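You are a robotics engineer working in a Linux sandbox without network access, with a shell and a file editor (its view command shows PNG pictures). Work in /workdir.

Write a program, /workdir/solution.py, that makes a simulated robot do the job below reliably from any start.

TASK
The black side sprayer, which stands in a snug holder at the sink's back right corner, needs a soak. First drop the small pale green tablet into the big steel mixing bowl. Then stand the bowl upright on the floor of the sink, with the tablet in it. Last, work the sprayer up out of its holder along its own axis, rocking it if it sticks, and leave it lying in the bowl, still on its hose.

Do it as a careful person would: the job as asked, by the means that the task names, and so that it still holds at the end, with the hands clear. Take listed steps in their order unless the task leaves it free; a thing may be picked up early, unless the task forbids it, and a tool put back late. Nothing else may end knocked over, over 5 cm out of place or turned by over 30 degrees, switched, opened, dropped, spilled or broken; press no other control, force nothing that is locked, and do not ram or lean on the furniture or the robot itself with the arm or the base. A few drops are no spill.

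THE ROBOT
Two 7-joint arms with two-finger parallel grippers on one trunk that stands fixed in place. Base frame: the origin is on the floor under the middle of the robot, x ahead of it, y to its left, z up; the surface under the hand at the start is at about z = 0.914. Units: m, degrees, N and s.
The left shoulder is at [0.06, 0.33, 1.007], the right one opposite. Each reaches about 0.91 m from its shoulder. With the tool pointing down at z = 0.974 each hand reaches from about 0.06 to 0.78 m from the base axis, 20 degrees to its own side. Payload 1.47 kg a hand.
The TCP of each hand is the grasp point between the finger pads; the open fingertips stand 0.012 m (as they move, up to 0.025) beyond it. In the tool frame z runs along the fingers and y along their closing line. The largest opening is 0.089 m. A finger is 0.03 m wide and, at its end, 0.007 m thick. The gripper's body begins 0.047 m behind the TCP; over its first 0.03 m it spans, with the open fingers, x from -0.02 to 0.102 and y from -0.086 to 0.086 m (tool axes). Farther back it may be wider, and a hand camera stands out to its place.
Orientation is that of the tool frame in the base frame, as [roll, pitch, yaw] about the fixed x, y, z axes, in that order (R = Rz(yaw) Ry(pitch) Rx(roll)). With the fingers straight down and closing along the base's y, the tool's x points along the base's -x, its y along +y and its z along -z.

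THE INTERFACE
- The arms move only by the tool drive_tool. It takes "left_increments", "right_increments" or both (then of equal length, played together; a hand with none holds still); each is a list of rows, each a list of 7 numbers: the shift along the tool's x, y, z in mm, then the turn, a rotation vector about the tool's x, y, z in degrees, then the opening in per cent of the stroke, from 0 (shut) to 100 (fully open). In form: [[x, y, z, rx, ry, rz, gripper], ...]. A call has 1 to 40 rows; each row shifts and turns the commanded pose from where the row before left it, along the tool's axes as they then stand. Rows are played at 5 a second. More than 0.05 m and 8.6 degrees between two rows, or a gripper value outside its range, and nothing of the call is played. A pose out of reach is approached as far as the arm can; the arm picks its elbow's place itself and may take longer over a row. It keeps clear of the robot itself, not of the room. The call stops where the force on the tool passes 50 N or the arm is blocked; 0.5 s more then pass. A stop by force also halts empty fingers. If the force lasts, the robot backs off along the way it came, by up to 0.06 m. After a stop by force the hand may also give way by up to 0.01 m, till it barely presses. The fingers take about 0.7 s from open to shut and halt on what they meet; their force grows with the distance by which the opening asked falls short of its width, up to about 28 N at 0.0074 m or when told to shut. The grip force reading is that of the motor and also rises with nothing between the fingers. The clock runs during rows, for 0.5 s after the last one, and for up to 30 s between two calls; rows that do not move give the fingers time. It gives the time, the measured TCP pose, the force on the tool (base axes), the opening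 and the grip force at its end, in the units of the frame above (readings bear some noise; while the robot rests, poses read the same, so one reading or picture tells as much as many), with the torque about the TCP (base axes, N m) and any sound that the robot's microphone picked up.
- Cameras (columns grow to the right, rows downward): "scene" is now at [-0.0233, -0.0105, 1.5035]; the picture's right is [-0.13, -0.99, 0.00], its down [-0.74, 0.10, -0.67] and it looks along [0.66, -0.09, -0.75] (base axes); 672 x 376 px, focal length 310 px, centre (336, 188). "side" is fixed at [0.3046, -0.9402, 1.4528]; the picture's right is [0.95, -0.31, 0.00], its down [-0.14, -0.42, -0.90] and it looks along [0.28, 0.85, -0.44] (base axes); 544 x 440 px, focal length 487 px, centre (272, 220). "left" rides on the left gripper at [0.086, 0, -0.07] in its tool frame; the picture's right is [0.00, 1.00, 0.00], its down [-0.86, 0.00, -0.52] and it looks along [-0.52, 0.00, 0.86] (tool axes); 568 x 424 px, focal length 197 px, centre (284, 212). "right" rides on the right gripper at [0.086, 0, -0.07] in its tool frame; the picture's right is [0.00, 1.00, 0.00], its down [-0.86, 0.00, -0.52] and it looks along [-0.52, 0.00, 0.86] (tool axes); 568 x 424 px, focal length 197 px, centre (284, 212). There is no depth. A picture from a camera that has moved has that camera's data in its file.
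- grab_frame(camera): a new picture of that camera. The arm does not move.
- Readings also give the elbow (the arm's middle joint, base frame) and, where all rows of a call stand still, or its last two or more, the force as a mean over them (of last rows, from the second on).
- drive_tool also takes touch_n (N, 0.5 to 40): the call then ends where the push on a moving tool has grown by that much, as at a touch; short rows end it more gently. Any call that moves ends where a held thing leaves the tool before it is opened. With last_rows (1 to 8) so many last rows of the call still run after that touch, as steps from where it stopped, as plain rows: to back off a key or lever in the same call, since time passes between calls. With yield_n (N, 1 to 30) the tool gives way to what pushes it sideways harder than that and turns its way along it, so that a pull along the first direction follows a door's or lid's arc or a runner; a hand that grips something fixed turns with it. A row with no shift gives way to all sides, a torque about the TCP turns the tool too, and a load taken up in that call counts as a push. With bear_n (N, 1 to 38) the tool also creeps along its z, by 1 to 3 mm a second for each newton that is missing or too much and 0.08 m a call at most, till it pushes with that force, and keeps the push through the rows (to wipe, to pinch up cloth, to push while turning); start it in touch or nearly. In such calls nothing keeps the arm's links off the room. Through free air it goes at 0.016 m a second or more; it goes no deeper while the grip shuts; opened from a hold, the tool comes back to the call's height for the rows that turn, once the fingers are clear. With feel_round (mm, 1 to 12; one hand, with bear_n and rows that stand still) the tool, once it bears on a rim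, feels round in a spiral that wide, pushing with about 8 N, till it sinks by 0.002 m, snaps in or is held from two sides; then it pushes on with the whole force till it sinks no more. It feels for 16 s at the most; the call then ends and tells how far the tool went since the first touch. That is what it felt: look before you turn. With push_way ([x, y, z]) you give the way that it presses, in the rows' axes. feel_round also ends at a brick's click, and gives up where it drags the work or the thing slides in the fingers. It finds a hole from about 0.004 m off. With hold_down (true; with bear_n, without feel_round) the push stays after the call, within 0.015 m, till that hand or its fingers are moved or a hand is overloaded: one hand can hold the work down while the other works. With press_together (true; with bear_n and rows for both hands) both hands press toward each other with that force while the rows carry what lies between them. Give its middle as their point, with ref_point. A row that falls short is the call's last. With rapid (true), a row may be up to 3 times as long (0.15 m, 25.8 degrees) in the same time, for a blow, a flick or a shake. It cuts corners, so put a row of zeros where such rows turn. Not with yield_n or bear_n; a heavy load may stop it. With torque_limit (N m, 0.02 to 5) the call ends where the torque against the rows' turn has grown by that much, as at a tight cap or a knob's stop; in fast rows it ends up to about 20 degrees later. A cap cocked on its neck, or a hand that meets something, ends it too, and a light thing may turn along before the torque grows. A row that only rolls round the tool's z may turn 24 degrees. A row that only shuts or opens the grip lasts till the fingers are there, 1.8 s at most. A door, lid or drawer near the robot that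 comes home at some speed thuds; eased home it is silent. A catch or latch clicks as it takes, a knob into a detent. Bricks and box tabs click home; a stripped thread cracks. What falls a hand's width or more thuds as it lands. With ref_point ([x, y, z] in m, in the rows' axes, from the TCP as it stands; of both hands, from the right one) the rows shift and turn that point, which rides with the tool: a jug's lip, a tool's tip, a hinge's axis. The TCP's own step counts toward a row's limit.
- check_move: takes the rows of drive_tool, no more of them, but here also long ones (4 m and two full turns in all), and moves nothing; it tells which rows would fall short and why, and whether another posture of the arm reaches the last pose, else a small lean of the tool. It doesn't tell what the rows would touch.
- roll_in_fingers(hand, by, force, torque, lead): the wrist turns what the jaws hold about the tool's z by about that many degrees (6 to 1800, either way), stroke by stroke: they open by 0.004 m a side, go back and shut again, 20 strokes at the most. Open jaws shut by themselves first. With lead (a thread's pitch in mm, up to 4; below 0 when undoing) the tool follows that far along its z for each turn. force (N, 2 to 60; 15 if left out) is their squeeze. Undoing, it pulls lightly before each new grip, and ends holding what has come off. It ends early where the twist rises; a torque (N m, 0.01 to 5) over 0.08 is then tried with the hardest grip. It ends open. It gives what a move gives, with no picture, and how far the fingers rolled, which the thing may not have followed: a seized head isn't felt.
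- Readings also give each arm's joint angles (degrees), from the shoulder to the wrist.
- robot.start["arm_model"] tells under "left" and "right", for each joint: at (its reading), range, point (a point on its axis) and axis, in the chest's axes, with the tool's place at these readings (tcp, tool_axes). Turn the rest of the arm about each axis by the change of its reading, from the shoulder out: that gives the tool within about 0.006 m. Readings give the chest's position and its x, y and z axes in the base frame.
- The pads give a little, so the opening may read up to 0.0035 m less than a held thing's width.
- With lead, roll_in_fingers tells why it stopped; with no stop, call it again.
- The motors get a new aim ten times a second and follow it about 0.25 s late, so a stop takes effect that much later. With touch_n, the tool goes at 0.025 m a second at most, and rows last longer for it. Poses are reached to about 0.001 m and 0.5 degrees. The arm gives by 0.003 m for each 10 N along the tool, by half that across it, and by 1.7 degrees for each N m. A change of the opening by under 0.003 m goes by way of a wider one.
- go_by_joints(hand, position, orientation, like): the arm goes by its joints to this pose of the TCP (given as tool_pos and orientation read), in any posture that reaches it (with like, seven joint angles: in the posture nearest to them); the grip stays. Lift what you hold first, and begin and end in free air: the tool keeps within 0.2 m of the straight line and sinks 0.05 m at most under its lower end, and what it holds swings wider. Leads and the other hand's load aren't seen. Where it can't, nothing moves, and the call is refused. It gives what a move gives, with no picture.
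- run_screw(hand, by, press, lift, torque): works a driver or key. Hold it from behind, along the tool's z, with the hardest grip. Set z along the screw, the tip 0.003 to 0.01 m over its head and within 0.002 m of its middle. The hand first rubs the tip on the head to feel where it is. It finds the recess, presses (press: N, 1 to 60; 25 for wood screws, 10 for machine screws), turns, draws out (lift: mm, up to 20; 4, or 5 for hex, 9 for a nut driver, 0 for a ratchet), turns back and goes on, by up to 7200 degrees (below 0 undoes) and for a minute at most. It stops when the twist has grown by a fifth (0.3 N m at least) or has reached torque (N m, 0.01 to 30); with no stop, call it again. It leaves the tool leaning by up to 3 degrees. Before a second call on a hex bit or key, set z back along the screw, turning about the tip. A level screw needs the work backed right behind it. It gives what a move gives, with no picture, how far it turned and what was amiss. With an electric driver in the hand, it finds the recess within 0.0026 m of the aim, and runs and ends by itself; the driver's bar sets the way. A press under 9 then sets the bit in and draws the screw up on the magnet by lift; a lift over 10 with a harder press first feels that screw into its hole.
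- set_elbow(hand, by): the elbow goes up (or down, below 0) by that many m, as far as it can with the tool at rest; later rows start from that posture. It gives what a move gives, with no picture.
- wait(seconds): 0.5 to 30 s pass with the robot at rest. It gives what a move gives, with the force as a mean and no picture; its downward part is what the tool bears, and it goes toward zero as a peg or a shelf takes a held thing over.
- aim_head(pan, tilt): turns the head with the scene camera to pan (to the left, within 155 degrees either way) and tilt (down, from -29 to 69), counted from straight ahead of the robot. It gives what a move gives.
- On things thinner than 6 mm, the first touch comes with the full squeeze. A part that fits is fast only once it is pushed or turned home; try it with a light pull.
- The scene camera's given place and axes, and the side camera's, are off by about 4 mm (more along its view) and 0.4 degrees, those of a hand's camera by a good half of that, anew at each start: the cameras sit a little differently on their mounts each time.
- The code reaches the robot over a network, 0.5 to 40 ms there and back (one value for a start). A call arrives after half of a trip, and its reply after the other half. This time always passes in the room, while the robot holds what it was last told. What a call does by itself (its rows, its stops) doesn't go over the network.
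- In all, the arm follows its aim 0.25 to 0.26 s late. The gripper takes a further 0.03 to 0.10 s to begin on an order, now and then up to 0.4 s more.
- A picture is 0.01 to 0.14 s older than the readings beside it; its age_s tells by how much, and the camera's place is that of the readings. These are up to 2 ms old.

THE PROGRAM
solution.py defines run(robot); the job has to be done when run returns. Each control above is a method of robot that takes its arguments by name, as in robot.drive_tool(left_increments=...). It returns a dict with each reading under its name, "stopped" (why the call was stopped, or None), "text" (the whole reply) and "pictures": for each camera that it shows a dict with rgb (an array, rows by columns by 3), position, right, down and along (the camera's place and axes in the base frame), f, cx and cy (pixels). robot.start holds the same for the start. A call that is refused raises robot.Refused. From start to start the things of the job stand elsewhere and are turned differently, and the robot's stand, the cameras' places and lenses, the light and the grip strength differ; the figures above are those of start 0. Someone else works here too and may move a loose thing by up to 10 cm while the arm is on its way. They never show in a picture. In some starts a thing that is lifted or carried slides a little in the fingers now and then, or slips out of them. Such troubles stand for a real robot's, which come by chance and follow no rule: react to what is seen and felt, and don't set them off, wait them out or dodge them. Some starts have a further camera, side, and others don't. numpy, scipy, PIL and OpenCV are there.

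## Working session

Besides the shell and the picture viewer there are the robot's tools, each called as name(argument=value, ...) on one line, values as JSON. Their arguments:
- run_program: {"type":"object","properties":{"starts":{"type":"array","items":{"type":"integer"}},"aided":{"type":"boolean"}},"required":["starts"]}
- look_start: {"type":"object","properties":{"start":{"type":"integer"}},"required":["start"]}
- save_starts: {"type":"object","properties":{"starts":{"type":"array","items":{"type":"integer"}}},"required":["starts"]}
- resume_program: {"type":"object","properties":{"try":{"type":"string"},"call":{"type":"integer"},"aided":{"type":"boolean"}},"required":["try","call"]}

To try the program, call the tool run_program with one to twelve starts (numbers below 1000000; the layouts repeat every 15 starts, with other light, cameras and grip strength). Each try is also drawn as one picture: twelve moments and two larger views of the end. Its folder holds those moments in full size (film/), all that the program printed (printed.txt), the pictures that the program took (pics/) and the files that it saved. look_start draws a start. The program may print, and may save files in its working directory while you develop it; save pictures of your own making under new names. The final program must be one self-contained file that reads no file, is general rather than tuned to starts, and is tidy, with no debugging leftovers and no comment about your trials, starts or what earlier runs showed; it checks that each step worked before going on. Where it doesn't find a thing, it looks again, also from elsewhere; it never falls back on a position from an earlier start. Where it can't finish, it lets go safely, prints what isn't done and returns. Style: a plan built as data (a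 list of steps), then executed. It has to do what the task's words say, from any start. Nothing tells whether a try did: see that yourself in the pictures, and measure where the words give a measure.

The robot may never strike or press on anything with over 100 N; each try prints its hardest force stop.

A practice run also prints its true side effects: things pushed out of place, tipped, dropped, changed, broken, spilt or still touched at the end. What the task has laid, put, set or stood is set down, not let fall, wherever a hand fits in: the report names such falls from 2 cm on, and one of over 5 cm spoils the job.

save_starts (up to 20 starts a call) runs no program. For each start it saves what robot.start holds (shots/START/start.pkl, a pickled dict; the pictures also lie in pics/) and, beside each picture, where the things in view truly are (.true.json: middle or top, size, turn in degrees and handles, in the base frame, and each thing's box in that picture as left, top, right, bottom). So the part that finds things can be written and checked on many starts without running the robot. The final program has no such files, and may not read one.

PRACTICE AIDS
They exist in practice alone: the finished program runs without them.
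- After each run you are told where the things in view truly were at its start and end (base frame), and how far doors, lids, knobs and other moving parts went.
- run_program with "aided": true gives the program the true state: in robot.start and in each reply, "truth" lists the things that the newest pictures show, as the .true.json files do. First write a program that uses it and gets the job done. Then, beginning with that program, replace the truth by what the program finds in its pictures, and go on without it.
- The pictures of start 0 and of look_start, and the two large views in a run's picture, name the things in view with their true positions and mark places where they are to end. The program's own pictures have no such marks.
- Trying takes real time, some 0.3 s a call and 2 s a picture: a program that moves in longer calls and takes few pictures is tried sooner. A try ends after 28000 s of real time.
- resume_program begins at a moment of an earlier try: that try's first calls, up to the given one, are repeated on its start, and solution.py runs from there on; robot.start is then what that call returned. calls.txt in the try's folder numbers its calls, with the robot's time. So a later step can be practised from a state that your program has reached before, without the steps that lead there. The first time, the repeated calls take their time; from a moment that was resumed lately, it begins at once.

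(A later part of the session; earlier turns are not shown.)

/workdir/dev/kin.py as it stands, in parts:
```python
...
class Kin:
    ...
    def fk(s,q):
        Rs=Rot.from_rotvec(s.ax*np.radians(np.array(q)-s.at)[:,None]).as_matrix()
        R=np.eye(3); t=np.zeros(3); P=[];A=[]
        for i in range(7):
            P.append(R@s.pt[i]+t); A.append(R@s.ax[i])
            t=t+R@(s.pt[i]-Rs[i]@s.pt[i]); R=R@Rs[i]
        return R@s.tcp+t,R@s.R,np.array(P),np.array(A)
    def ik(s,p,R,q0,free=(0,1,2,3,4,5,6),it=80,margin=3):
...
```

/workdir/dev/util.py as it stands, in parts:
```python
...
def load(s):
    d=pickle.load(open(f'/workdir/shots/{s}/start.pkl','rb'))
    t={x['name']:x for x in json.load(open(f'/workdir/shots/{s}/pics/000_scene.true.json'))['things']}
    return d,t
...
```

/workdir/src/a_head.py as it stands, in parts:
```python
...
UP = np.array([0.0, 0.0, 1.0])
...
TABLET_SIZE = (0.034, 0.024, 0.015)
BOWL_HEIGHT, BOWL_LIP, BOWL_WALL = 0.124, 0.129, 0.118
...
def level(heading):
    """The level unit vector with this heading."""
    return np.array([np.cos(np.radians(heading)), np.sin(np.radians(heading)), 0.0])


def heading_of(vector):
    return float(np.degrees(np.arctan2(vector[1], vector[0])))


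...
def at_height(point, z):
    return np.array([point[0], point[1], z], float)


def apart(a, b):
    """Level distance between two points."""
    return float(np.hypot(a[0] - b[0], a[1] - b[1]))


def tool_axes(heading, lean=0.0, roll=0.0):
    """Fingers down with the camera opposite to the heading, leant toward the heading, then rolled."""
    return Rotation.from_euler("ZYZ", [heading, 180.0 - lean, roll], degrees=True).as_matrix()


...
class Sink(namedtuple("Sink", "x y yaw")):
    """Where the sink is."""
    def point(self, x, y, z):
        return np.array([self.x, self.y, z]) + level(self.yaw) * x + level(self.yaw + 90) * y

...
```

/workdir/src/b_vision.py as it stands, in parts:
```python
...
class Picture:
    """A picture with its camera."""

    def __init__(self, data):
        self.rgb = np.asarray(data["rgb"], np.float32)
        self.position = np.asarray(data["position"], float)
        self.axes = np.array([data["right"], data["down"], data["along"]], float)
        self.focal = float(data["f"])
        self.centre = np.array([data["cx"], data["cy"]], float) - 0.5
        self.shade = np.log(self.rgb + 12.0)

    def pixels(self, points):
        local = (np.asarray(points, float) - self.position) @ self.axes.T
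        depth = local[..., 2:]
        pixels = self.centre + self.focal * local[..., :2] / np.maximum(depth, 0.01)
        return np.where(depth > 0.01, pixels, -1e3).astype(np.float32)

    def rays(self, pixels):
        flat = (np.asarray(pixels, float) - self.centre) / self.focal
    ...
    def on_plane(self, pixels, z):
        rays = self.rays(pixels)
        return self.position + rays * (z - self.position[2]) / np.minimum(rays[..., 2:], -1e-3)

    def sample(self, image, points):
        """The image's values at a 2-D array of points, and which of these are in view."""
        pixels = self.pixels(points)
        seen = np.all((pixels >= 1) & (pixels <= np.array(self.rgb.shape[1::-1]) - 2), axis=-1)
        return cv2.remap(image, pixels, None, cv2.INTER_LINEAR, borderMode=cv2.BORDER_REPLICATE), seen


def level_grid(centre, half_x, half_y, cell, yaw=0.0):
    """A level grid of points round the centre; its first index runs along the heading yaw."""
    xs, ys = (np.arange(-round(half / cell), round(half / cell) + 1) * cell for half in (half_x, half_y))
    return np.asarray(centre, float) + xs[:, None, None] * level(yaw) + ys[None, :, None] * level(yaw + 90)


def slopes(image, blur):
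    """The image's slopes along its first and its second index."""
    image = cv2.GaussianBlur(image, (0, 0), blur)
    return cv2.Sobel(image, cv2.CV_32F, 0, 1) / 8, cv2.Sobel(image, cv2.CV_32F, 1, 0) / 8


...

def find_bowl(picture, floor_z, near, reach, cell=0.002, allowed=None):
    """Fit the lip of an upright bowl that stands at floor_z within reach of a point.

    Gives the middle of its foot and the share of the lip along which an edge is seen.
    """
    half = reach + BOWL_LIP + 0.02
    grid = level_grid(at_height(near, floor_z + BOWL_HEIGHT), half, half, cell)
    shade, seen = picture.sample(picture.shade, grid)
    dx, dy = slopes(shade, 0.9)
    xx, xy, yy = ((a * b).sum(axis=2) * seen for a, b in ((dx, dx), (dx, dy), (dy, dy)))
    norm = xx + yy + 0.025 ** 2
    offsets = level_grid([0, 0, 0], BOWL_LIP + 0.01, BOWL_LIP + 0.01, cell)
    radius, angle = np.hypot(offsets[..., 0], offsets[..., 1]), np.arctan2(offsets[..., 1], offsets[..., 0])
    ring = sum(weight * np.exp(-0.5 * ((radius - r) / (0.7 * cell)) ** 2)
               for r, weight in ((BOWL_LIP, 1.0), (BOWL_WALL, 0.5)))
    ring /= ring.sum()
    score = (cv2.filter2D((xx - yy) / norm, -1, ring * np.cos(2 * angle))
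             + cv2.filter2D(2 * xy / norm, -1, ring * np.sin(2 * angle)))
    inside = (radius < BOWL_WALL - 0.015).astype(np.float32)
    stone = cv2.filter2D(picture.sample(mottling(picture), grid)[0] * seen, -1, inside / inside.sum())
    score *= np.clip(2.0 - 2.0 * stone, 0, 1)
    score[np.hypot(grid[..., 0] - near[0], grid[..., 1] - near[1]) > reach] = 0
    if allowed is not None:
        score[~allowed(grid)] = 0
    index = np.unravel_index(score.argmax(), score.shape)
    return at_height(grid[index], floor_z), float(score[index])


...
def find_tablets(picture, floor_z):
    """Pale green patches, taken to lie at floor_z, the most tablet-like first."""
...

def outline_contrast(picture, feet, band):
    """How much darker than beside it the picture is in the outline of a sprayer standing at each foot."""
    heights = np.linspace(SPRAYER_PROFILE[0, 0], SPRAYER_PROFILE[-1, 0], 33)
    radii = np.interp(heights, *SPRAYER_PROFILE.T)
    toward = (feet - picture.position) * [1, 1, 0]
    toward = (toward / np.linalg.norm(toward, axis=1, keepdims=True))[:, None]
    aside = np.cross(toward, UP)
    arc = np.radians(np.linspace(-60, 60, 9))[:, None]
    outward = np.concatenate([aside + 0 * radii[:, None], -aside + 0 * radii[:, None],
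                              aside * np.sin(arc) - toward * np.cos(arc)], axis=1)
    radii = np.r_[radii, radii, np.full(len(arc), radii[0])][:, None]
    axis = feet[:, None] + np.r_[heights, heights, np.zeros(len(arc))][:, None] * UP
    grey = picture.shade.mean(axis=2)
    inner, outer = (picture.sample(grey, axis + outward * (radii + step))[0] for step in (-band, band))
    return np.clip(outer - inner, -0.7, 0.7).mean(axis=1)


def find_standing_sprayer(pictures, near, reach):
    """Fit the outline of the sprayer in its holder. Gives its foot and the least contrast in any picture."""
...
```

```bash
cd /workdir && for s in 0 3 11; do echo == $s; tail -n 62 runs/006_start$s/log.txt | grep -v TRUE | sed 's/ T [^w]*w/ w/' | cut -c1-150 | awk 'NR==1||NR==2||NR==3||NR==7||NR>=12'; done; python3 - <<'E'
import sys; sys.path.insert(0,'/workdir/dev')
from util import *
d,t=load(0); print(d['arm_model']['left']['range']); print(list(t))
for s in range(15):
    d,t=load(s); S=np.array(t['sink']['top']); f=lambda n:np.round(np.array(t[n]['centre'])-S,2)[:2]
    print(s,S[:2],'bowl',f('steel mixing bowl'),'tab',f('dishwasher tablet'),t['side sprayer']['yaw'],np.round(d['left_tool_pos'],2),np.round(d['right_tool_pos'],2))
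E
```

```text
== 0
53.3 l 578.5 411.0 1061.9 | 168 -0 20 F -0.6 1.2 -3.7 w14.1 J -131 -22 103 92 33 85 -10  err 0.0026
57.6 l 580.1 408.5 832.8 | 168 -0 20 F -0.6 0.3 -4.1 w14.1 J -139 -36 119 113 52 60 -27  err 0.0026
60.6 l 579.0 409.9 803.6 | 168 -0 20 F -0.6 0.0 -2.0 w14.1 J -141 -39 122 113 56 57 -30  err 0.0286 stopped in row 13 (left hand): the force on the to
70.2 l 596.0 264.6 1025.3 | 180 0 70 F -0.4 0.4 0.9 w66.6 J -113 -41 94 90 41 88 50  err 0.0005
82.5 l 900.8 132.1 995.1 | 180 72 166 F 0.0 -0.2 -0.1 w66.6 J -5 63 28 49 -106 3 -98  err 0.0016
84.7 l 901.8 131.8 995.4 | 180 72 166 F 0.1 0.3 0.8 w35.6 J -4 64 28 48 -106 3 -99 
86.4 l 901.8 131.3 1010.4 | 180 72 166 F 0.1 0.3 -1.6 w35.6 J -5 62 29 49 -101 4 -104  err 0.0005
88.2 l 901.2 131.9 1025.7 | 180 72 166 F 0.3 0.4 -1.9 w35.6 J -6 61 30 51 -97 5 -109  err 0.0009
89.8 l 900.7 130.5 1040.9 | 180 72 166 F -0.8 0.3 -2.0 w35.6 J -6 60 31 51 -93 6 -114  err 0.0015
91.6 l 901.3 131.6 1055.3 | 180 72 166 F -0.2 -0.1 -1.7 w35.6 J -7 60 33 52 -89 7 -118  err 0.0014
95.9 l 824.1 148.7 1305.3 | 178 85 165 F -0.2 -0.7 -2.8 w35.6 J -16 35 40 64 -80 6 -121  err 0.0008
99.6 l 659.8 210.4 1240.9 | -115 53 -124 F 0.6 0.4 -2.3 w35.6 J -107 14 115 112 -82 -1 -76  err 0.0010
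103.7 l 599.8 279.5 1079.4 | -140 6 -98 F 1.3 -0.1 -1.0 w35.6 J -109 26 122 126 -50 35 -59  err 0.0008
107.5 l 616.9 312.4 935.6 | 180 -20 -65 F 0.4 0.0 -1.6 w35.6 J -67 34 73 109 -18 52 -55  err 0.0011
110.4 l 626.4 294.7 833.3 | -180 -28 -65 F -0.1 -0.4 -0.7 w35.6 J -61 45 63 115 -23 34 -57  err 0.0018
114.6 l 629.7 287.7 769.9 | 180 -28 -65 F 1.1 -1.0 0.5 w35.6 J -54 51 54 114 -26 27 -56  err 0.0349 stopped in row 18 (left hand): the force on the to
115.7 l 629.9 288.1 770.1 | 180 -28 -65 F 1.5 0.3 0.5 w35.6 J -54 51 54 114 -26 27 -56 
116.6 l 630.5 287.9 769.8 | 180 -28 -65 F 1.2 -0.3 -0.4 w35.6 J -54 51 54 114 -26 27 -56  err 0.0349 stopped in row 2 (left hand): the force on the to
117.7 l 630.4 287.9 769.7 | 180 -28 -65 F 2.1 -0.7 -0.3 w35.6 J -54 51 54 114 -26 27 -56 
118.6 l 630.9 287.8 769.7 | 180 -28 -65 F 1.4 1.3 -0.1 w35.6 J -54 51 54 114 -26 27 -56  err 0.0348 stopped in row 2 (left hand): the force on the too
119.7 l 630.1 288.2 769.6 | 180 -28 -65 F 2.0 -0.3 0.2 w35.6 J -54 51 54 114 -26 27 -56 
121.2 l 630.2 288.3 769.7 | 180 -28 -65 F 0.0 0.1 0.8 w62.4 J -54 51 54 114 -26 27 -56 
124.9 l 591.6 368.4 964.9 | -180 0 -65 F 0.6 -0.6 0.1 w62.4 J -60 24 65 101 -24 70 -53  err 0.0011
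127.0 l 525.5 374.4 1116.2 | -180 0 -65 F 0.2 -0.5 -0.1 w62.4 J -84 -7 74 94 6 87 -76  err 0.0014
129.2 l 249.7 549.9 1249.8 | 180 -0 49 F 0.5 0.3 -0.6 w62.4 J -47 -25 -1 92 -1 112 1 joints
== 3
58.4 l 429.0 509.5 1057.6 | 168 0 20 F 0.9 -0.7 -3.9 w16.6 J -68 -14 31 114 19 82 -21  err 0.0026
62.4 l 430.7 509.7 834.8 | 168 -0 20 F 0.0 -0.2 -4.0 w16.6 J -63 3 32 138 15 42 -22  err 0.0008
65.5 l 430.3 510.3 803.8 | 168 -0 20 F -0.4 0.2 -2.7 w16.6 J -67 9 36 139 11 37 -20  err 0.0288 stopped in row 13 (left hand): the force on the tool c
74.3 l 442.4 363.2 1023.0 | -180 -0 70 F -0.4 -0.1 -0.1 w67.2 J -73 -36 53 125 28 80 40  err 0.0020
85.8 l 752.4 230.4 994.5 | -179 72 173 F -0.5 -0.1 0.4 w67.2 J 29 31 -28 117 -13 -39 -158  err 0.0009
87.4 l 752.2 230.6 994.7 | -179 72 173 F -0.3 -0.6 -0.2 w35.9 J 29 31 -28 117 -13 -39 -158 
89.1 l 752.4 230.9 1009.6 | -179 72 173 F -0.4 0.3 -1.1 w35.9 J 29 29 -28 117 -14 -37 -158  err 0.0004
90.9 l 752.8 231.2 1024.8 | -179 72 173 F -0.6 0.7 -1.8 w35.9 J 29 27 -28 117 -15 -35 -157  err 0.0005
92.6 l 752.3 231.8 1040.6 | -179 72 173 F 0.5 0.2 -1.6 w35.9 J 29 25 -28 116 -16 -33 -157  err 0.0011
94.3 l 751.2 231.4 1055.2 | -179 72 173 F 0.6 0.6 -1.2 w35.9 J 29 23 -28 116 -17 -31 -157  err 0.0012
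99.6 l 675.9 241.4 1305.6 | 178 85 170 F -0.5 0.0 -1.8 w35.9 J 95 16 -110 104 -70 -26 -98  err 0.0033
103.2 l 509.3 309.3 1239.9 | -115 52 -118 F 1.2 0.5 -2.4 w35.9 J 113 39 -151 130 -88 -54 -50  err 0.0010
107.4 l 449.3 379.2 1079.2 | -140 6 -97 F 0.5 0.2 -0.9 w35.9 J 92 38 -138 128 -118 -63 13  err 0.0013
111.1 l 463.2 411.4 935.8 | -180 -20 -65 F -0.8 -0.1 -0.6 w35.9 J 29 39 -76 108 -123 -80 49  err 0.0009
114.1 l 472.5 392.8 835.0 | 180 -28 -65 F 0.5 0.9 -0.4 w35.9 J 18 45 -61 116 -109 -74 35  err 0.0005
118.0 l 474.3 386.7 777.6 | -180 -28 -65 F 1.7 -1.3 -0.2 w35.9 J 15 50 -55 118 -102 -70 28  err 0.0427 stopped in row 17 (left hand): the force on the
119.2 l 474.2 387.1 778.1 | -180 -28 -65 F 1.9 0.3 0.9 w35.9 J 15 50 -55 118 -102 -70 28 
120.5 l 475.0 386.8 770.9 | -180 -28 -65 F 2.7 -1.3 -0.4 w35.9 J 14 51 -54 118 -101 -70 27  err 0.0360 stopped in row 4 (left hand): the force on the 
121.6 l 474.9 386.8 771.0 | -180 -28 -65 F 3.1 -0.6 1.6 w35.9 J 14 51 -54 118 -101 -70 27 
122.6 l 474.8 386.5 770.5 | -180 -28 -65 F 2.6 -1.1 0.8 w35.9 J 14 51 -54 118 -101 -70 27  err 0.0356 stopped in row 2 (left hand): the force on the t
123.7 l 474.5 386.8 770.6 | -180 -28 -65 F 3.9 -1.3 1.3 w35.9 J 14 51 -54 118 -101 -70 27 
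125.3 l 473.8 387.4 770.1 | -180 -28 -65 F -0.4 -0.2 0.0 w62.7 J 14 51 -54 118 -101 -70 27 
129.1 l 439.0 464.6 965.2 | 180 0 -65 F 0.7 -0.1 -1.0 w62.7 J 35 43 -86 101 -136 -80 55  err 0.0012
131.1 l 372.6 472.8 1114.2 | 180 0 -66 F 0.2 -0.3 0.3 w62.7 J 42 30 -99 90 -151 -95 58  err 0.0010
136.1 l 250.2 549.0 1250.5 | -180 -0 49 F -0.1 0.3 0.3 w62.7 J -46 -24 -2 92 -1 112 1 joints
== 11
78.0 l 580.5 359.8 1060.8 | 168 -0 20 F 0.3 -0.7 -3.3 w15.8 J 58 18 -78 95 30 81 -4  err 0.0010
82.1 l 579.8 359.8 835.2 | 168 -0 20 F -0.1 -0.2 -4.1 w15.8 J 47 33 -60 115 50 56 -21  err 0.0003
85.2 l 579.8 360.3 803.3 | 168 -0 20 F 0.2 -0.1 -3.2 w15.8 J 44 36 -56 116 54 54 -24  err 0.0283 stopped in row 13 (left hand): the force on the tool 
94.7 l 593.5 213.2 1024.6 | 180 0 70 F -0.5 0.8 1.0 w66.3 J 71 38 -82 89 38 86 58  err 0.0017
106.0 l 900.2 81.5 994.3 | 180 72 163 F 0.6 -0.1 0.6 w66.3 J -10 75 61 47 -117 16 -118  err 0.0020
107.5 l 900.3 81.4 995.5 | 180 72 163 F -0.3 0.0 0.0 w36.3 J -10 75 61 47 -117 16 -118 
109.2 l 900.7 81.1 1009.6 | 180 72 163 F -0.4 -0.3 -1.3 w36.3 J -10 74 61 47 -114 16 -121  err 0.0010
111.0 l 900.1 81.2 1024.8 | 180 72 163 F 0.7 0.4 -1.7 w36.3 J -10 73 61 47 -111 17 -123  err 0.0006
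112.7 l 901.1 82.0 1039.5 | 180 72 163 F 0.1 -0.5 -1.8 w36.3 J -10 72 62 47 -108 18 -127  err 0.0013
114.4 l 899.9 80.8 1055.0 | 180 72 163 F 0.2 0.3 -1.1 w36.3 J -10 71 63 47 -106 19 -129  err 0.0018
118.7 l 826.1 104.7 1304.4 | -176 85 167 F 0.8 0.2 -1.9 w36.3 J -22 50 73 59 -102 22 -126  err 0.0014
122.2 l 659.5 160.2 1241.3 | -115 52 -126 F 1.4 -0.6 -1.2 w36.3 J -80 31 107 110 -98 18 -74  err 0.0014
126.6 l 599.6 230.5 1080.1 | -141 6 -98 F 0.5 0.1 -0.9 w36.3 J -89 34 115 122 -64 47 -46  err 0.0006
130.3 l 617.5 262.6 935.1 | -180 -20 -65 F -0.2 -0.4 -0.9 w36.3 J -66 47 83 108 -37 56 -37  err 0.0011
133.2 l 624.4 242.4 834.5 | 180 -28 -65 F 0.5 -0.7 0.4 w36.3 J -62 57 72 114 -45 38 -37  err 0.0018
137.4 l 629.3 238.4 769.5 | 180 -28 -65 F 1.3 0.0 0.8 w35.7 J -56 62 63 112 -51 32 -35  err 0.0347 stopped in row 18 (left hand): the force on the too
138.5 l 629.1 238.2 769.5 | 180 -28 -65 F 1.2 -0.5 0.4 w35.7 J -56 62 63 112 -51 32 -35 
139.4 l 629.0 238.6 769.2 | 180 -28 -65 F 2.2 0.2 -0.8 w35.7 J -56 62 63 112 -51 32 -36  err 0.0344 stopped in row 2 (left hand): the force on the too
140.5 l 629.3 238.6 769.3 | 180 -28 -65 F 2.2 0.3 -0.4 w35.7 J -56 62 63 112 -51 32 -36 
141.5 l 628.5 238.5 768.9 | 180 -28 -65 F 1.6 -0.5 0.2 w35.7 J -56 62 63 113 -51 32 -36  err 0.0341 stopped in row 2 (left hand): the force on the too
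142.6 l 628.1 238.3 768.9 | 180 -28 -64 F 2.3 0.1 -0.2 w35.7 J -56 62 63 113 -51 32 -36 
144.2 l 628.1 238.4 769.0 | -180 -28 -65 F 1.7 0.7 -0.7 w63.0 J -56 62 63 113 -51 32 -36 
147.9 l 591.8 316.1 964.8 | 180 -0 -65 F 0.2 0.2 -0.7 w63.0 J -61 36 79 100 -36 75 -39  err 0.0008
149.8 l 525.7 326.1 1115.2 | 180 -0 -65 F -0.8 -0.5 -1.0 w62.6 J -82 28 104 93 -27 93 -43  err 0.0022
152.7 l 249.8 549.9 1250.9 | -180 0 49 F -0.3 -1.2 -0.6 w62.6 J -47 -24 -1 92 -1 112 1 joints
[[-175.0, 175.0], [-116.0, 118.0], [-175.0, 175.0], [-3.0, 181.0], [-175.0, 175.0], [-95.0, 178.0], [-175.0, 175.0]]
['dishwasher tablet', 'steel mixing bowl', 'sink', 'side sprayer']
0 [0.64 0.45] bowl [-0.09 -0.69] tab [-0.04 -0.94] -90.0 [0.31 0.09 1.27] [ 0.34 -0.2   1.25]
1 [0.49 0.45] bowl [ 0.07 -0.61] tab [-0.12 -0.96] -90.0 [0.36 0.14 1.23] [ 0.27 -0.17  1.32]
2 [0.59 0.35] bowl [ 0.05 -0.57] tab [-0.15 -1.  ] -90.0 [0.46 0.04 1.23] [ 0.24 -0.21  1.31]
3 [0.49 0.55] bowl [ 0.07 -0.77] tab [-0.2 -0.9] -90.0 [0.3  0.11 1.27] [ 0.28 -0.15  1.31]
4 [0.64 0.5 ] bowl [-0.04 -0.8 ] tab [-0.25 -1.01] -90.0 [0.31 0.08 1.28] [ 0.35 -0.17  1.23]
5 [0.64 0.4 ] bowl [-0.02 -0.52] tab [-0.16 -1.04] -90.0 [0.38 0.1  1.23] [ 0.35 -0.19  1.23]
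6 [0.64 0.45] bowl [ 0.08 -0.7 ] tab [-0.23 -1.03] -90.0 [0.31 0.06 1.28] [ 0.27 -0.17  1.31]
7 [0.64 0.35] bowl [-0.16 -0.54] tab [-0.21 -0.73] -90.0 [0.31 0.09 1.29] [ 0.33 -0.22  1.23]
8 [0.59 0.4 ] bowl [-0.08 -0.54] tab [-0.08 -1.04] -90.0 [0.32 0.06 1.26] [ 0.28 -0.16  1.31]
9 [0.59 0.45] bowl [ 0.04 -0.76] tab [-0.21 -0.84] -90.0 [0.32 0.05 1.23] [ 0.35 -0.17  1.23]
10 [0.64 0.4 ] bowl [-0.13 -0.57] tab [ 0.04 -0.96] -90.0 [0.37 0.13 1.23] [ 0.35 -0.17  1.23]
11 [0.64 0.4 ] bowl [ 0.11 -0.64] tab [-0.04 -0.97] -90.0 [0.31 0.08 1.29] [ 0.34 -0.2   1.27]
12 [0.64 0.35] bowl [-0.02 -0.62] tab [-0.25 -0.93] -90.0 [0.32 0.04 1.31] [ 0.3  -0.25  1.27]
13 [0.49 0.35] bowl [ 0.11 -0.56] tab [-0.11 -0.72] -90.0 [0.37 0.13 1.23] [ 0.27 -0.17  1.29]
14 [0.59 0.4 ] bowl [-0.04 -0.58] tab [-0.12 -0.85] -90.0 [0.3  0.12 1.28] [ 0.32 -0.22  1.23]
```

```bash
cd /workdir && cat > /tmp/k.py <<'E'
import sys; sys.path.insert(0,'/workdir/dev')
from util import load
from kin import Kin
exec(open('/workdir/src/a_head.py').read())
np.set_printoptions(precision=2,suppress=True,linewidth=200)
d,t=load(0); K=Kin(d,'left')
for sx,sy in [(0.49,0.55),(0.49,0.35),(0.59,0.45),(0.64,0.5),(0.64,0.35)]:
  S=Sink(sx,sy,0); G=S.point(0.262,-0.319,0.995); hd=heading_of(G-[0.06,0.33,0]); R=tool_axes(hd,76)
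  print(sx,sy,round(hd))
  for j3 in (30,60):
    q=[-hd-45,45,j3,95,-140,45,-90]; o=[]
    for p in (G-R[:,2]*0.16,G,G+UP*0.06):
      q,e=K.ik(p,R,q,free=(0,1,3,4,5,6),it=200); o.append('%s %s ez %.2f'%(q.round().astype(int),'' if e<1e-3 else 'ERR%.3f'%e,K.fk(q)[2][3][2]))
    print('  ',*o)
E
python3 /tmp/k.py
```

```text
0.49 0.55 -8
   [ -22  -12   30  136 -172   22   10] ERR0.068 ez 1.30 [ -20   24   30  105 -172   22  -18] ERR0.002 ez 1.26 [ -20   19   30  100 -168   13  -21]  ez 1.27
   [ -52  -21   60  137 -172   24   30] ERR0.118 ez 1.29 [ -46   36   60  106 -162   26  -46]  ez 1.23 [ -46   30   60  102 -154   18  -49]  ez 1.25
0.49 0.35 -23
   [  -7    0   30  125 -172   21    0] ERR0.042 ez 1.30 [  -2   35   30   89 -167   17  -28]  ez 1.22 [  -3   31   30   85 -158   10  -36]  ez 1.23
   [ -37    0   60  125 -172   21    0] ERR0.042 ez 1.30 [ -25   49   60   92 -156   24  -62]  ez 1.18 [ -25   44   60   90 -145   19  -69]  ez 1.20
0.59 0.45 -14
   [ -15   13   30  111 -172   18  -12] ERR0.011 ez 1.28 [  -8   49   30   67 -156   10  -45]  ez 1.16 [  -9   47   30   65 -137    6  -64]  ez 1.18
   [ -43   21   60  112 -165   21  -32]  ez 1.27 [ -25   62   60   73 -148   20  -80]  ez 1.12 [ -25   57   60   71 -134   18  -90]  ez 1.14
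0.64 0.5 -10
   [ -18   21   30  102 -170   16  -19]  ez 1.26 [  -9   61   30   50 -137    5  -68]  ez 1.11 [ -10   57   30   52 -113    4  -92]  ez 1.13
   [ -44   32   60  104 -157   21  -48]  ez 1.24 [ -22   70   60   57 -139   16  -94]  ez 1.08 [ -21   66   60   57 -124   16 -106]  ez 1.10
0.64 0.35 -20
   [  -7   29   30   91 -165   14  -28]  ez 1.24 [   7   77   30   29  -88    2 -121]  ez 1.03 [   7   71   30   34  -74    5 -134]  ez 1.06
   [ -31   42   60   95 -151   21  -61]  ez 1.21 [   1   82   60   32 -115   11 -124]  ez 1.02 [   1   77   60   33 -102   14 -134]  ez 1.05
```

```bash
cd /workdir && cat > /tmp/s.py <<'E'
import sys,glob; sys.path.insert(0,'/workdir/dev')
from util import load,pickle
exec(open('/workdir/src/a_head.py').read()+open('/workdir/src/b_vision.py').read())
np.set_printoptions(precision=1,suppress=True,linewidth=200)
for r in sorted(glob.glob('/workdir/runs/006*')):
    ds=[pickle.load(open(f,'rb')) for f in sorted(glob.glob(r+'/*_spray_left.pkl'))]
    F=np.array(ds[0]['truth']['sink']['top'])+[0.262,-0.319,0]; ps=[Picture(d['pic']) for d in ds]
    o=[]
    for idx in ([0],[1],[2],[3],[0,1],[0,1,2],[1,2]):
        f,c=find_standing_sprayer([ps[i] for i in idx],F+[0.015,-0.012,0],0.04); o.append('%s %.2f'%((f-F)[:2]*1000,c))
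    print(r[-7:],*o)
    o=[]
    for f in sorted(glob.glob(r+'/*_tablet_right.pkl')+glob.glob(r+'/*_dropped_right.pkl')+glob.glob(r+'/*_placed_left.pkl')):
        d=pickle.load(open(f,'rb')); T=d['truth']['dishwasher tablet']; ts=find_tablets(Picture(d['pic']),T['foot_top_z'][0])
        o.append('%s %d %.2f'%((ts[0].place-T['centre'])[:2]*1000,(ts[0].yaw-T['yaw']+90)%180-90,ts[0].misfit) if ts else 'none')
    print('   tab',*o)
E
python3 /tmp/s.py
```

```text
_start0 [-3.6  1.3] 0.68 [-1.2  0. ] 0.65 [-0.7  0.9] 0.61 [0.1 0.7] 0.57 [-2.2  0.8] 0.64 [-2.   1.1] 0.61 [-1.1  0.7] 0.61
   tab [1.3 3.3] 0 0.02 [1.4 1.5] 0 0.00 [1.5 1.5] 0 0.01 [2.2 2.7] 1 0.03 [1.5 1.3] -2 0.11 [1.2 3.3] 0 0.04
_start1 [ 2.8 -2.1] 0.69 [ 4.2 -5.3] 0.61 [ 6.  -2.9] 0.62 [ 6.2 -2.9] 0.60 [ 0.3 -1.9] 0.60 [-0.4 -1.3] 0.60 [-1.3 -0.8] 0.58
   tab [2.5 3.8] 0 0.12 [1.7 3.6] -1 0.05 [1.5 3. ] 0 0.04 [1.6 4. ] 1 0.07 [2.2 2. ] 1 0.12 [0.9 2.2] 0 0.04
start11 [-3.9  3.1] 0.68 [-1.8  1.5] 0.60 [25.7 -8.3] 0.55 [-1.   1.4] 0.54 [-3.3  2.7] 0.61 [-2.9  2.5] 0.56 [-2.7  2.3] 0.57
   tab [ 4.5 -0.8] 0 0.07 [ 3.3 -1.5] 0 0.01 [ 2.9 -2.1] 0 0.04 [-562.2  743.5] -73 0.48 none none
start12 [ 8.5 -3.1] 0.68 [12.  -8.8] 0.62 [ 5.1 -1.5] 0.64 [12.1 -4.5] 0.62 [ 5.5 -2.6] 0.54 [ 5.1 -1.7] 0.53 [ 4.5 -1.5] 0.53
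   tab [-0.3 -1.9] 0 0.04 [ 0.  -1.6] 0 0.04 [-0.2 -1.8] 0 0.04 [ 0.2 -1.7] 0 0.08 [-0.8  0.3] 0 0.07 [-0.6 -1.7] -1 0.06
_start3 [ 3.9 -2. ] 0.69 [ 6.8 -6.6] 0.62 [ 6.8 -3.6] 0.66 [-0.9 -2.4] 0.62 [-0.1 -1.8] 0.61 [ 1.2 -2.4] 0.62 [ 1.6 -3.3] 0.62
   tab [-3.1  1.5] 0 0.04 [-3.   1.3] 0 0.03 [-3.6  1.3] 0 0.04 [-3.3  2.3] 1 0.08 [-1.  1.] 0 0.07 [-0.4  0. ] -1 0.06
_start4 [-1.6 -1.2] 0.68 [ 0.8 -3.3] 0.66 [-0.2 -0.9] 0.61 [-1.4 -1.7] 0.60 [-1.8 -1.5] 0.66 [-1.6 -1.2] 0.62 [-2.  -1.2] 0.62
   tab [ 1.8 -2. ] 0 0.05 [ 2.1 -1.6] 0 0.09 [ 2.7 -0.8] 0 0.08 [ 1.  -2.2] 0 0.06 [1.3 1. ] 0 0.07 [-0.2  2.2] 0 0.13
```

```bash
cd /workdir && python3 - <<'E'
s=open('src/b_vision.py').read()
s=s.replace('''    def __init__(self, data):
''','''    def __init__(self, data, from_hand=False):
''').replace('''        self.shade = np.log(self.rgb + 12.0)
''','''        self.shade = np.log(self.rgb + 12.0)
        self.black = self.rgb.max(axis=2) < 0.42 * np.median(self.rgb.max(axis=2))
        self.gripper = np.zeros(self.black.shape, np.float32)
        if from_hand:
            fingers_row, body_row = (int(self.centre[1] + self.focal * slope) for slope in (0.07, 0.70))
            solid = ndimage.binary_opening(self.black[fingers_row:], np.ones((7, 7)))
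            self.gripper[fingers_row:] = ndimage.binary_dilation(solid, np.ones((9, 9)))
            self.gripper[body_row:] = 1
''').replace('''        seen = np.all((pixels >= 1) & (pixels <= np.array(self.rgb.shape[1::-1]) - 2), axis=-1)
''','''        seen = cv2.remap(1 - self.gripper, pixels, None, cv2.INTER_LINEAR) > 0.99
''')
a=s.index('def find_bowl'); b=s.index('def outline_contrast')
s=s[:a]+'''def find_bowl(picture, near, reach, allowed):
    """Fit the lip of an upright bowl whose foot is level with a point and within reach of it.

    The lip is a round edge with colder colours inside than outside. Gives the foot's middle and a score.
    """
    cell = 0.002 if reach < 0.3 else 0.004
    outer = BOWL_LIP + 0.021
    grid = level_grid(near + UP * BOWL_HEIGHT, reach + outer, reach + outer, cell)
    shade, seen = picture.sample(picture.shade, grid)
    seen = seen.astype(np.float32)
    offsets = level_grid([0, 0, 0], outer, outer, cell)
    radius, angle = np.hypot(offsets[..., 0], offsets[..., 1]), np.arctan2(offsets[..., 1], offsets[..., 0])

    ring = sum(weight * np.exp(-0.5 * ((radius - r) / 0.0023) ** 2)
               for r, weight in ((BOWL_LIP, 1.0), (BOWL_WALL, 0.3)))
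    ring /= ring.sum()
    dx, dy = slopes(shade, 0.9)
    xx, xy, yy = ((a * b).sum(axis=2) * seen for a, b in ((dx, dx), (dx, dy), (dy, dy)))
    norm = xx + yy + 0.02 ** 2
    edge = (cv2.filter2D((xx - yy) / norm, -1, ring * np.cos(2 * angle))
            + cv2.filter2D(2 * xy / norm, -1, ring * np.sin(2 * angle)))

    def warmth_in(region):
        share = cv2.filter2D(seen, -1, region / region.sum())
        warmth = cv2.filter2D((shade[..., 0] - shade[..., 2]) * seen, -1, region / region.sum())
        return warmth / np.maximum(share, 0.01), share

    colder = 0
    for twelfth in range(12):
        sector = np.floor(angle / np.pi * 6) % 12 == twelfth
        inside, inside_seen = warmth_in(sector & (np.abs(radius - BOWL_LIP + 0.012) < 0.009))
        outside, outside_seen = warmth_in(sector & (np.abs(radius - BOWL_LIP - 0.012) < 0.009))
        colder += np.clip((outside - inside) / 0.09, -1, 1) * np.minimum(inside_seen, outside_seen) / 12

    score = np.sqrt(np.maximum(edge, 0) * np.maximum(colder, 0)) / np.maximum(cv2.filter2D(seen, -1, ring), 0.65)
    score *= allowed(grid) & (np.hypot(grid[..., 0] - near[0], grid[..., 1] - near[1]) < reach)
    index = np.unravel_index(score.argmax(), score.shape)
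    return at_height(grid[index], near[2]), float(score[index])


Tablet = namedtuple("Tablet", "place yaw misfit")


def tablet_from(picture, pixels, floor_z, penalty):
    """A patch of pixels taken for the top of a tablet that lies at floor_z."""
    corners = (pixels[:, None] + [(-0.4, 0), (0.4, 0), (0, -0.4), (0, 0.4)]).reshape(-1, 2)
    points = picture.on_plane(corners, floor_z + TABLET_SIZE[2] - 0.002)[:, :2]
    middle, sides, yaw = cv2.minAreaRect((points * 1000).astype(np.float32))
    if sides[0] < sides[1]:
        sides, yaw = sides[::-1], yaw + 90
    size_error = np.abs(np.log(np.maximum(sides, 1) / 1000 / TABLET_SIZE[:2])).max()
    return Tablet(at_height(np.array(middle) / 1000, floor_z), yaw, float(size_error + penalty))


def green_patches(picture):
    """Pale green patches as (pixels, penalty)."""
    red, green, blue = np.moveaxis(cv2.GaussianBlur(picture.shade, (0, 0), 0.7), 2, 0)
    greenness = green - np.maximum(0.7 * red + 0.3 * blue, 0.3 * red + 0.7 * blue)
    labels, _ = ndimage.label(greenness > 0.11)
    usual = np.median(green)
    for label, box in enumerate(ndimage.find_objects(labels), 1):
        patch = labels[box] == label
        if patch.sum() >= 10:
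            patch &= greenness[box] > 0.55 * np.percentile(greenness[box][patch], 80)
            too_dark = max(0.0, usual - 0.1 - np.median(green[box][patch]))
            too_vivid = max(0.0, np.median((green - np.minimum(red, blue))[box][patch]) - 0.6)
            yield np.argwhere(patch)[:, ::-1] + [box[1].start, box[0].start], 2 * (too_dark + too_vivid)


def white_patches(picture):
    """Even, sharply bounded pale patches as (pixels, penalty): the tablet's underside is white."""
    pale = cv2.GaussianBlur(picture.rgb.min(axis=2), (0, 0), 0.7)
    finder = cv2.MSER_create(delta=4, min_area=20, max_area=4000, max_variation=0.5)
    finder.setPass2Only(True)
    for pixels in finder.detectRegions(pale.astype(np.uint8))[0]:
        values = pale[pixels[:, 1], pixels[:, 0]]
        hull = cv2.convexHull(pixels)
        ragged = max(0.0, 1 - len(pixels) / (cv2.contourArea(hull) + cv2.arcLength(hull, True) / 4))
        low, middle, high = np.percentile(values, [2, 35, 90])
        yield pixels, 3 * ragged + (high - middle) / max(high - low, 1.0)


def find_tablets(picture, floor_z):
    """What may be the tablet, taken to lie at floor_z, the likeliest first."""
    patches = [*green_patches(picture), *white_patches(picture)]
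    return sorted((tablet_from(picture, pixels, floor_z, penalty) for pixels, penalty in patches),
                  key=lambda tablet: tablet.misfit)


'''+s[b:]
open('src/b_vision.py','w').write(s)
E
cat > /tmp/s.py <<'E'
import sys,glob,time; sys.path.insert(0,'/workdir/dev')
from util import load,pickle
exec(open('/workdir/src/a_head.py').read()+open('/workdir/src/b_vision.py').read())
np.set_printoptions(precision=0,suppress=True,linewidth=200)
for r in sorted(glob.glob('/workdir/runs/006*')):
    o=[];t0=time.time()
    for f in sorted(glob.glob(r+'/s0[13]*')+glob.glob(r+'/*_tablet_right.pkl')+glob.glob(r+'/*_dropped_right.pkl')+glob.glob(r+'/*_placed_*.pkl')+glob.glob(r+'/*_bowl_*.pkl')):
        d=pickle.load(open(f,'rb')); T=d['truth']['dishwasher tablet']; p=Picture(d['pic'],'scene' not in f); S=d['truth']['sink']['top']
        z=T['foot_top_z'][0] if T['centre'][2]<1 else 0.918
        ts=sorted([tablet_from(p,px,z,pen) for px,pen in white_patches(p)],key=lambda t:t.misfit)
        ts=[t for t in ts if abs(t.place[0]-S[0])<0.28 and -1.15<t.place[1]-S[1]<0.4]
        tr=[t.misfit for t in ts if apart(t.place,T['centre'])<0.02]+[9]; fa=[t.misfit for t in ts if apart(t.place,T['centre'])>=0.02]+[9]
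        o.append('%s %.2f/%.2f'%(f.split('_')[2][:3],tr[0],fa[0]))
    print(r[-7:],*o,'%.1f'%(time.time()-t0))
E
python3 /tmp/s.py
```

```text
_start0 sur 1.25/0.75 sur 1.09/0.45 tab 9.00/0.96 tab 3.49/0.64 tab 1.51/0.59 bow 0.98/0.60 dro 1.68/0.77 bow 9.00/0.70 bow 9.00/0.38 pla 9.00/0.71 pla 2.52/0.27 2.6
_start1 sur 1.43/0.63 sur 1.33/0.83 tab 0.93/0.54 tab 2.87/0.30 tab 1.43/0.54 bow 9.00/0.65 dro 9.00/0.74 bow 9.00/0.74 bow 9.00/0.45 pla 9.00/0.66 pla 9.00/0.31 2.6
start11 sur 1.41/0.68 sur 1.34/0.84 tab 0.37/0.50 tab 0.52/0.18 tab 1.36/0.36 bow 9.00/0.51 dro 0.24/0.44 bow 0.62/0.36 bow 0.33/0.26 pla 0.25/0.58 bow 0.55/0.62 bow 0.48/0.83 pla 0.42/0.72 pla 0.37/0.52 3.3
start12 sur 9.00/0.63 sur 9.00/0.62 tab 9.00/0.88 tab 3.33/0.96 tab 2.84/1.22 bow 9.00/0.47 dro 9.00/0.57 bow 9.00/0.83 bow 9.00/0.43 pla 9.00/0.81 bow 9.00/0.59 bow 9.00/0.53 pla 9.00/0.59 pla 9.00/0.49 3.2
_start3 sur 0.90/0.63 sur 0.94/0.79 tab 0.48/0.78 tab 0.80/0.96 tab 1.74/1.33 bow 9.00/0.24 dro 0.43/0.46 bow 9.00/0.32 bow 9.00/0.37 pla 9.00/0.63 pla 2.74/0.69 2.4
_start4 sur 9.00/0.65 sur 9.00/0.58 tab 2.94/0.88 tab 2.58/0.84 tab 2.35/0.91 bow 9.00/0.66 dro 0.73/0.75 bow 0.88/0.70 bow 0.54/0.80 pla 9.00/0.79 bow 9.00/1.06 bow 9.00/0.73 pla 9.00/0.51 pla 9.00/0.71 3.5
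```

```bash
cd /workdir && cat > /tmp/s.py <<'E'
import sys,glob,time; sys.path.insert(0,'/workdir/dev')
from util import load,pickle,save
exec(open('/workdir/src/a_head.py').read()+open('/workdir/src/b_vision.py').read())
np.set_printoptions(precision=0,suppress=True,linewidth=200)
def white(picture,near,reach):
    cell=0.0015
    grid=level_grid(near+UP*TABLET_SIZE[2],reach,reach,cell)
    pale,seen=picture.sample(picture.shade.min(axis=2),grid)
    dx,dy=slopes(pale,0.7)
    offsets=level_grid([0,0,0],0.024,0.024,cell)
    mean=lambda image,w: cv2.filter2D(image,-1,w/w.sum())
    scores=[]
    for yaw in range(0,180,15):
        sides=[]
        for k in range(4):
            n,t=level(yaw+90*k),level(yaw+90*k+90)
            side=np.exp(-0.5*((offsets@n-TABLET_SIZE[k%2]/2)/0.001)**2)*(np.abs(offsets@t)<TABLET_SIZE[1-k%2]/2-0.001)
            sides.append(mean(np.clip(-dx*n[0]-dy*n[1]-np.abs(dx*t[0]+dy*t[1]),-0.05,0.05),side))
        inside=(np.abs(offsets@level(yaw))<0.012)&(np.abs(offsets@level(yaw+90))<0.007)
        scores.append((np.mean(sides,axis=0)-mean(np.hypot(dx,dy),inside))/0.05*seen)
    return grid,np.array(scores)
ims=[]
for r in sorted(glob.glob('/workdir/runs/006*')):
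    o=[];t0=time.time()
    for f in sorted(glob.glob(r+'/s01*')+glob.glob(r+'/*_tablet_right.pkl')+glob.glob(r+'/*_dropped_right.pkl')+glob.glob(r+'/*_placed_*.pkl')+glob.glob(r+'/*_bowl_*.pkl')):
        d=pickle.load(open(f,'rb')); T=d['truth']['dishwasher tablet']; p=Picture(d['pic'],'scene' not in f); S=d['truth']['sink']['top']
        c=at_height(T['centre'],T['foot_top_z'][0] if T['centre'][2]<1 else 0.918)
        g,s=white(p,c,0.15 if 'tab' in f or 'sur' in f else 0.07); s=s.max(0); dd=np.hypot(g[...,0]-c[0],g[...,1]-c[1])
        o.append('%s %.2f/%.2f'%(f.split('_')[2][:3],s[dd<0.015].max(),s[dd>0.025].max()))
    print(r[-7:],*o,'%.1f'%(time.time()-t0))
E
python3 /tmp/s.py
```

```text
_start0 sur 0.05/0.06 tab 0.19/-0.00 tab -0.40/0.20 tab -0.37/0.12 bow 0.07/0.26 dro -0.62/0.39 bow -0.19/-0.00 bow -0.32/0.05 pla -0.43/0.04 pla -0.54/0.09 1.1
_start1 sur 0.23/-0.15 tab 0.70/0.30 tab 0.52/0.39 tab -0.00/0.02 bow -0.09/0.46 dro 0.60/0.58 bow -0.73/0.02 bow -0.66/0.02 pla 0.34/0.11 pla -0.31/-0.04 1.1
start11 sur -0.36/-0.14 tab 0.77/0.42 tab 0.64/0.35 tab -0.13/0.23 bow -0.60/-0.00 dro 0.64/0.17 bow 0.51/0.42 bow 0.63/0.53 pla 0.70/0.45 bow 0.35/0.25 bow 0.40/0.16 pla 0.70/0.08 pla 0.58/0.10 1.3
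start12 sur -0.11/-0.00 tab 0.65/-0.00 tab 0.30/0.26 tab -0.20/0.13 bow -0.17/0.08 dro 0.30/0.09 bow 0.40/0.53 bow 0.13/0.55 pla -0.02/0.50 bow 0.25/0.03 bow 0.04/0.04 pla -0.31/0.34 pla -0.61/0.09 1.3
_start3 sur 0.35/-0.02 tab 0.71/0.24 tab 0.50/0.15 tab -0.36/0.14 bow -0.34/0.23 dro 0.70/0.17 bow 0.15/0.06 bow 0.23/0.11 pla -0.31/0.05 pla -0.23/0.13 1.1
_start4 sur 0.14/0.29 tab 0.35/-0.00 tab 0.23/-0.00 tab 0.02/-0.00 bow -0.27/0.53 dro 0.54/0.59 bow 0.50/0.57 bow 0.53/0.60 pla -0.13/0.41 bow 0.14/0.50 bow 0.15/0.49 pla -0.20/0.29 pla -0.85/0.06 1.3
```

```bash
cd /workdir && python3 - <<'E'
import sys; sys.path.insert(0,'/workdir/dev')
from util import *
d,t=load(0); m=d['arm_model']['left']; print(m['point'][:3],m['at']); print([k for k in d]); print(t['side sprayer']); print(t['sink'])
E
cat runs/006_start0/printed.txt | head -20; tail -5 runs/006_start0/calls.txt | cut -c1-200
```

```text
[[0.06, 0.33, 0.0], [0.06, 0.33, 0.0], [0.0184, 0.3714, 0.2871]] [44.81, -11.56, -0.28, 77.06, -0.06, 114.49, -135.5]
['stopped', 'text', 'time', 'left_tool_pos', 'left_orientation', 'left_contact_force', 'left_torque', 'left_width', 'left_grasp_force', 'left_joint angles', 'left_elbow', 'right_tool_pos', 'right_orientation', 'right_contact_force', 'right_torque', 'right_width', 'right_grasp_force', 'right_joint angles', 'right_elbow', 'chest position', 'chest axes', 'head pan, tilt', 'pictures', 'arm_model']
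{'name': 'side sprayer', 'centre': [0.917, 0.139, 0.999], 'size': [0.058, 0.068, 0.169], 'yaw': -90.0, 'tilt': 0, 'foot_top_z': [0.914, 1.083]}
{'name': 'sink', 'top': [0.64, 0.45, 0.695], 'size': [0.74, 0.38], 'yaw': -90.0}
88 124.9 s grab_frame
89 127.0 s drive_tool
90 129.2 s go_by_joints
91 129.2 s grab_frame
92 129.2 s grab_frame
```

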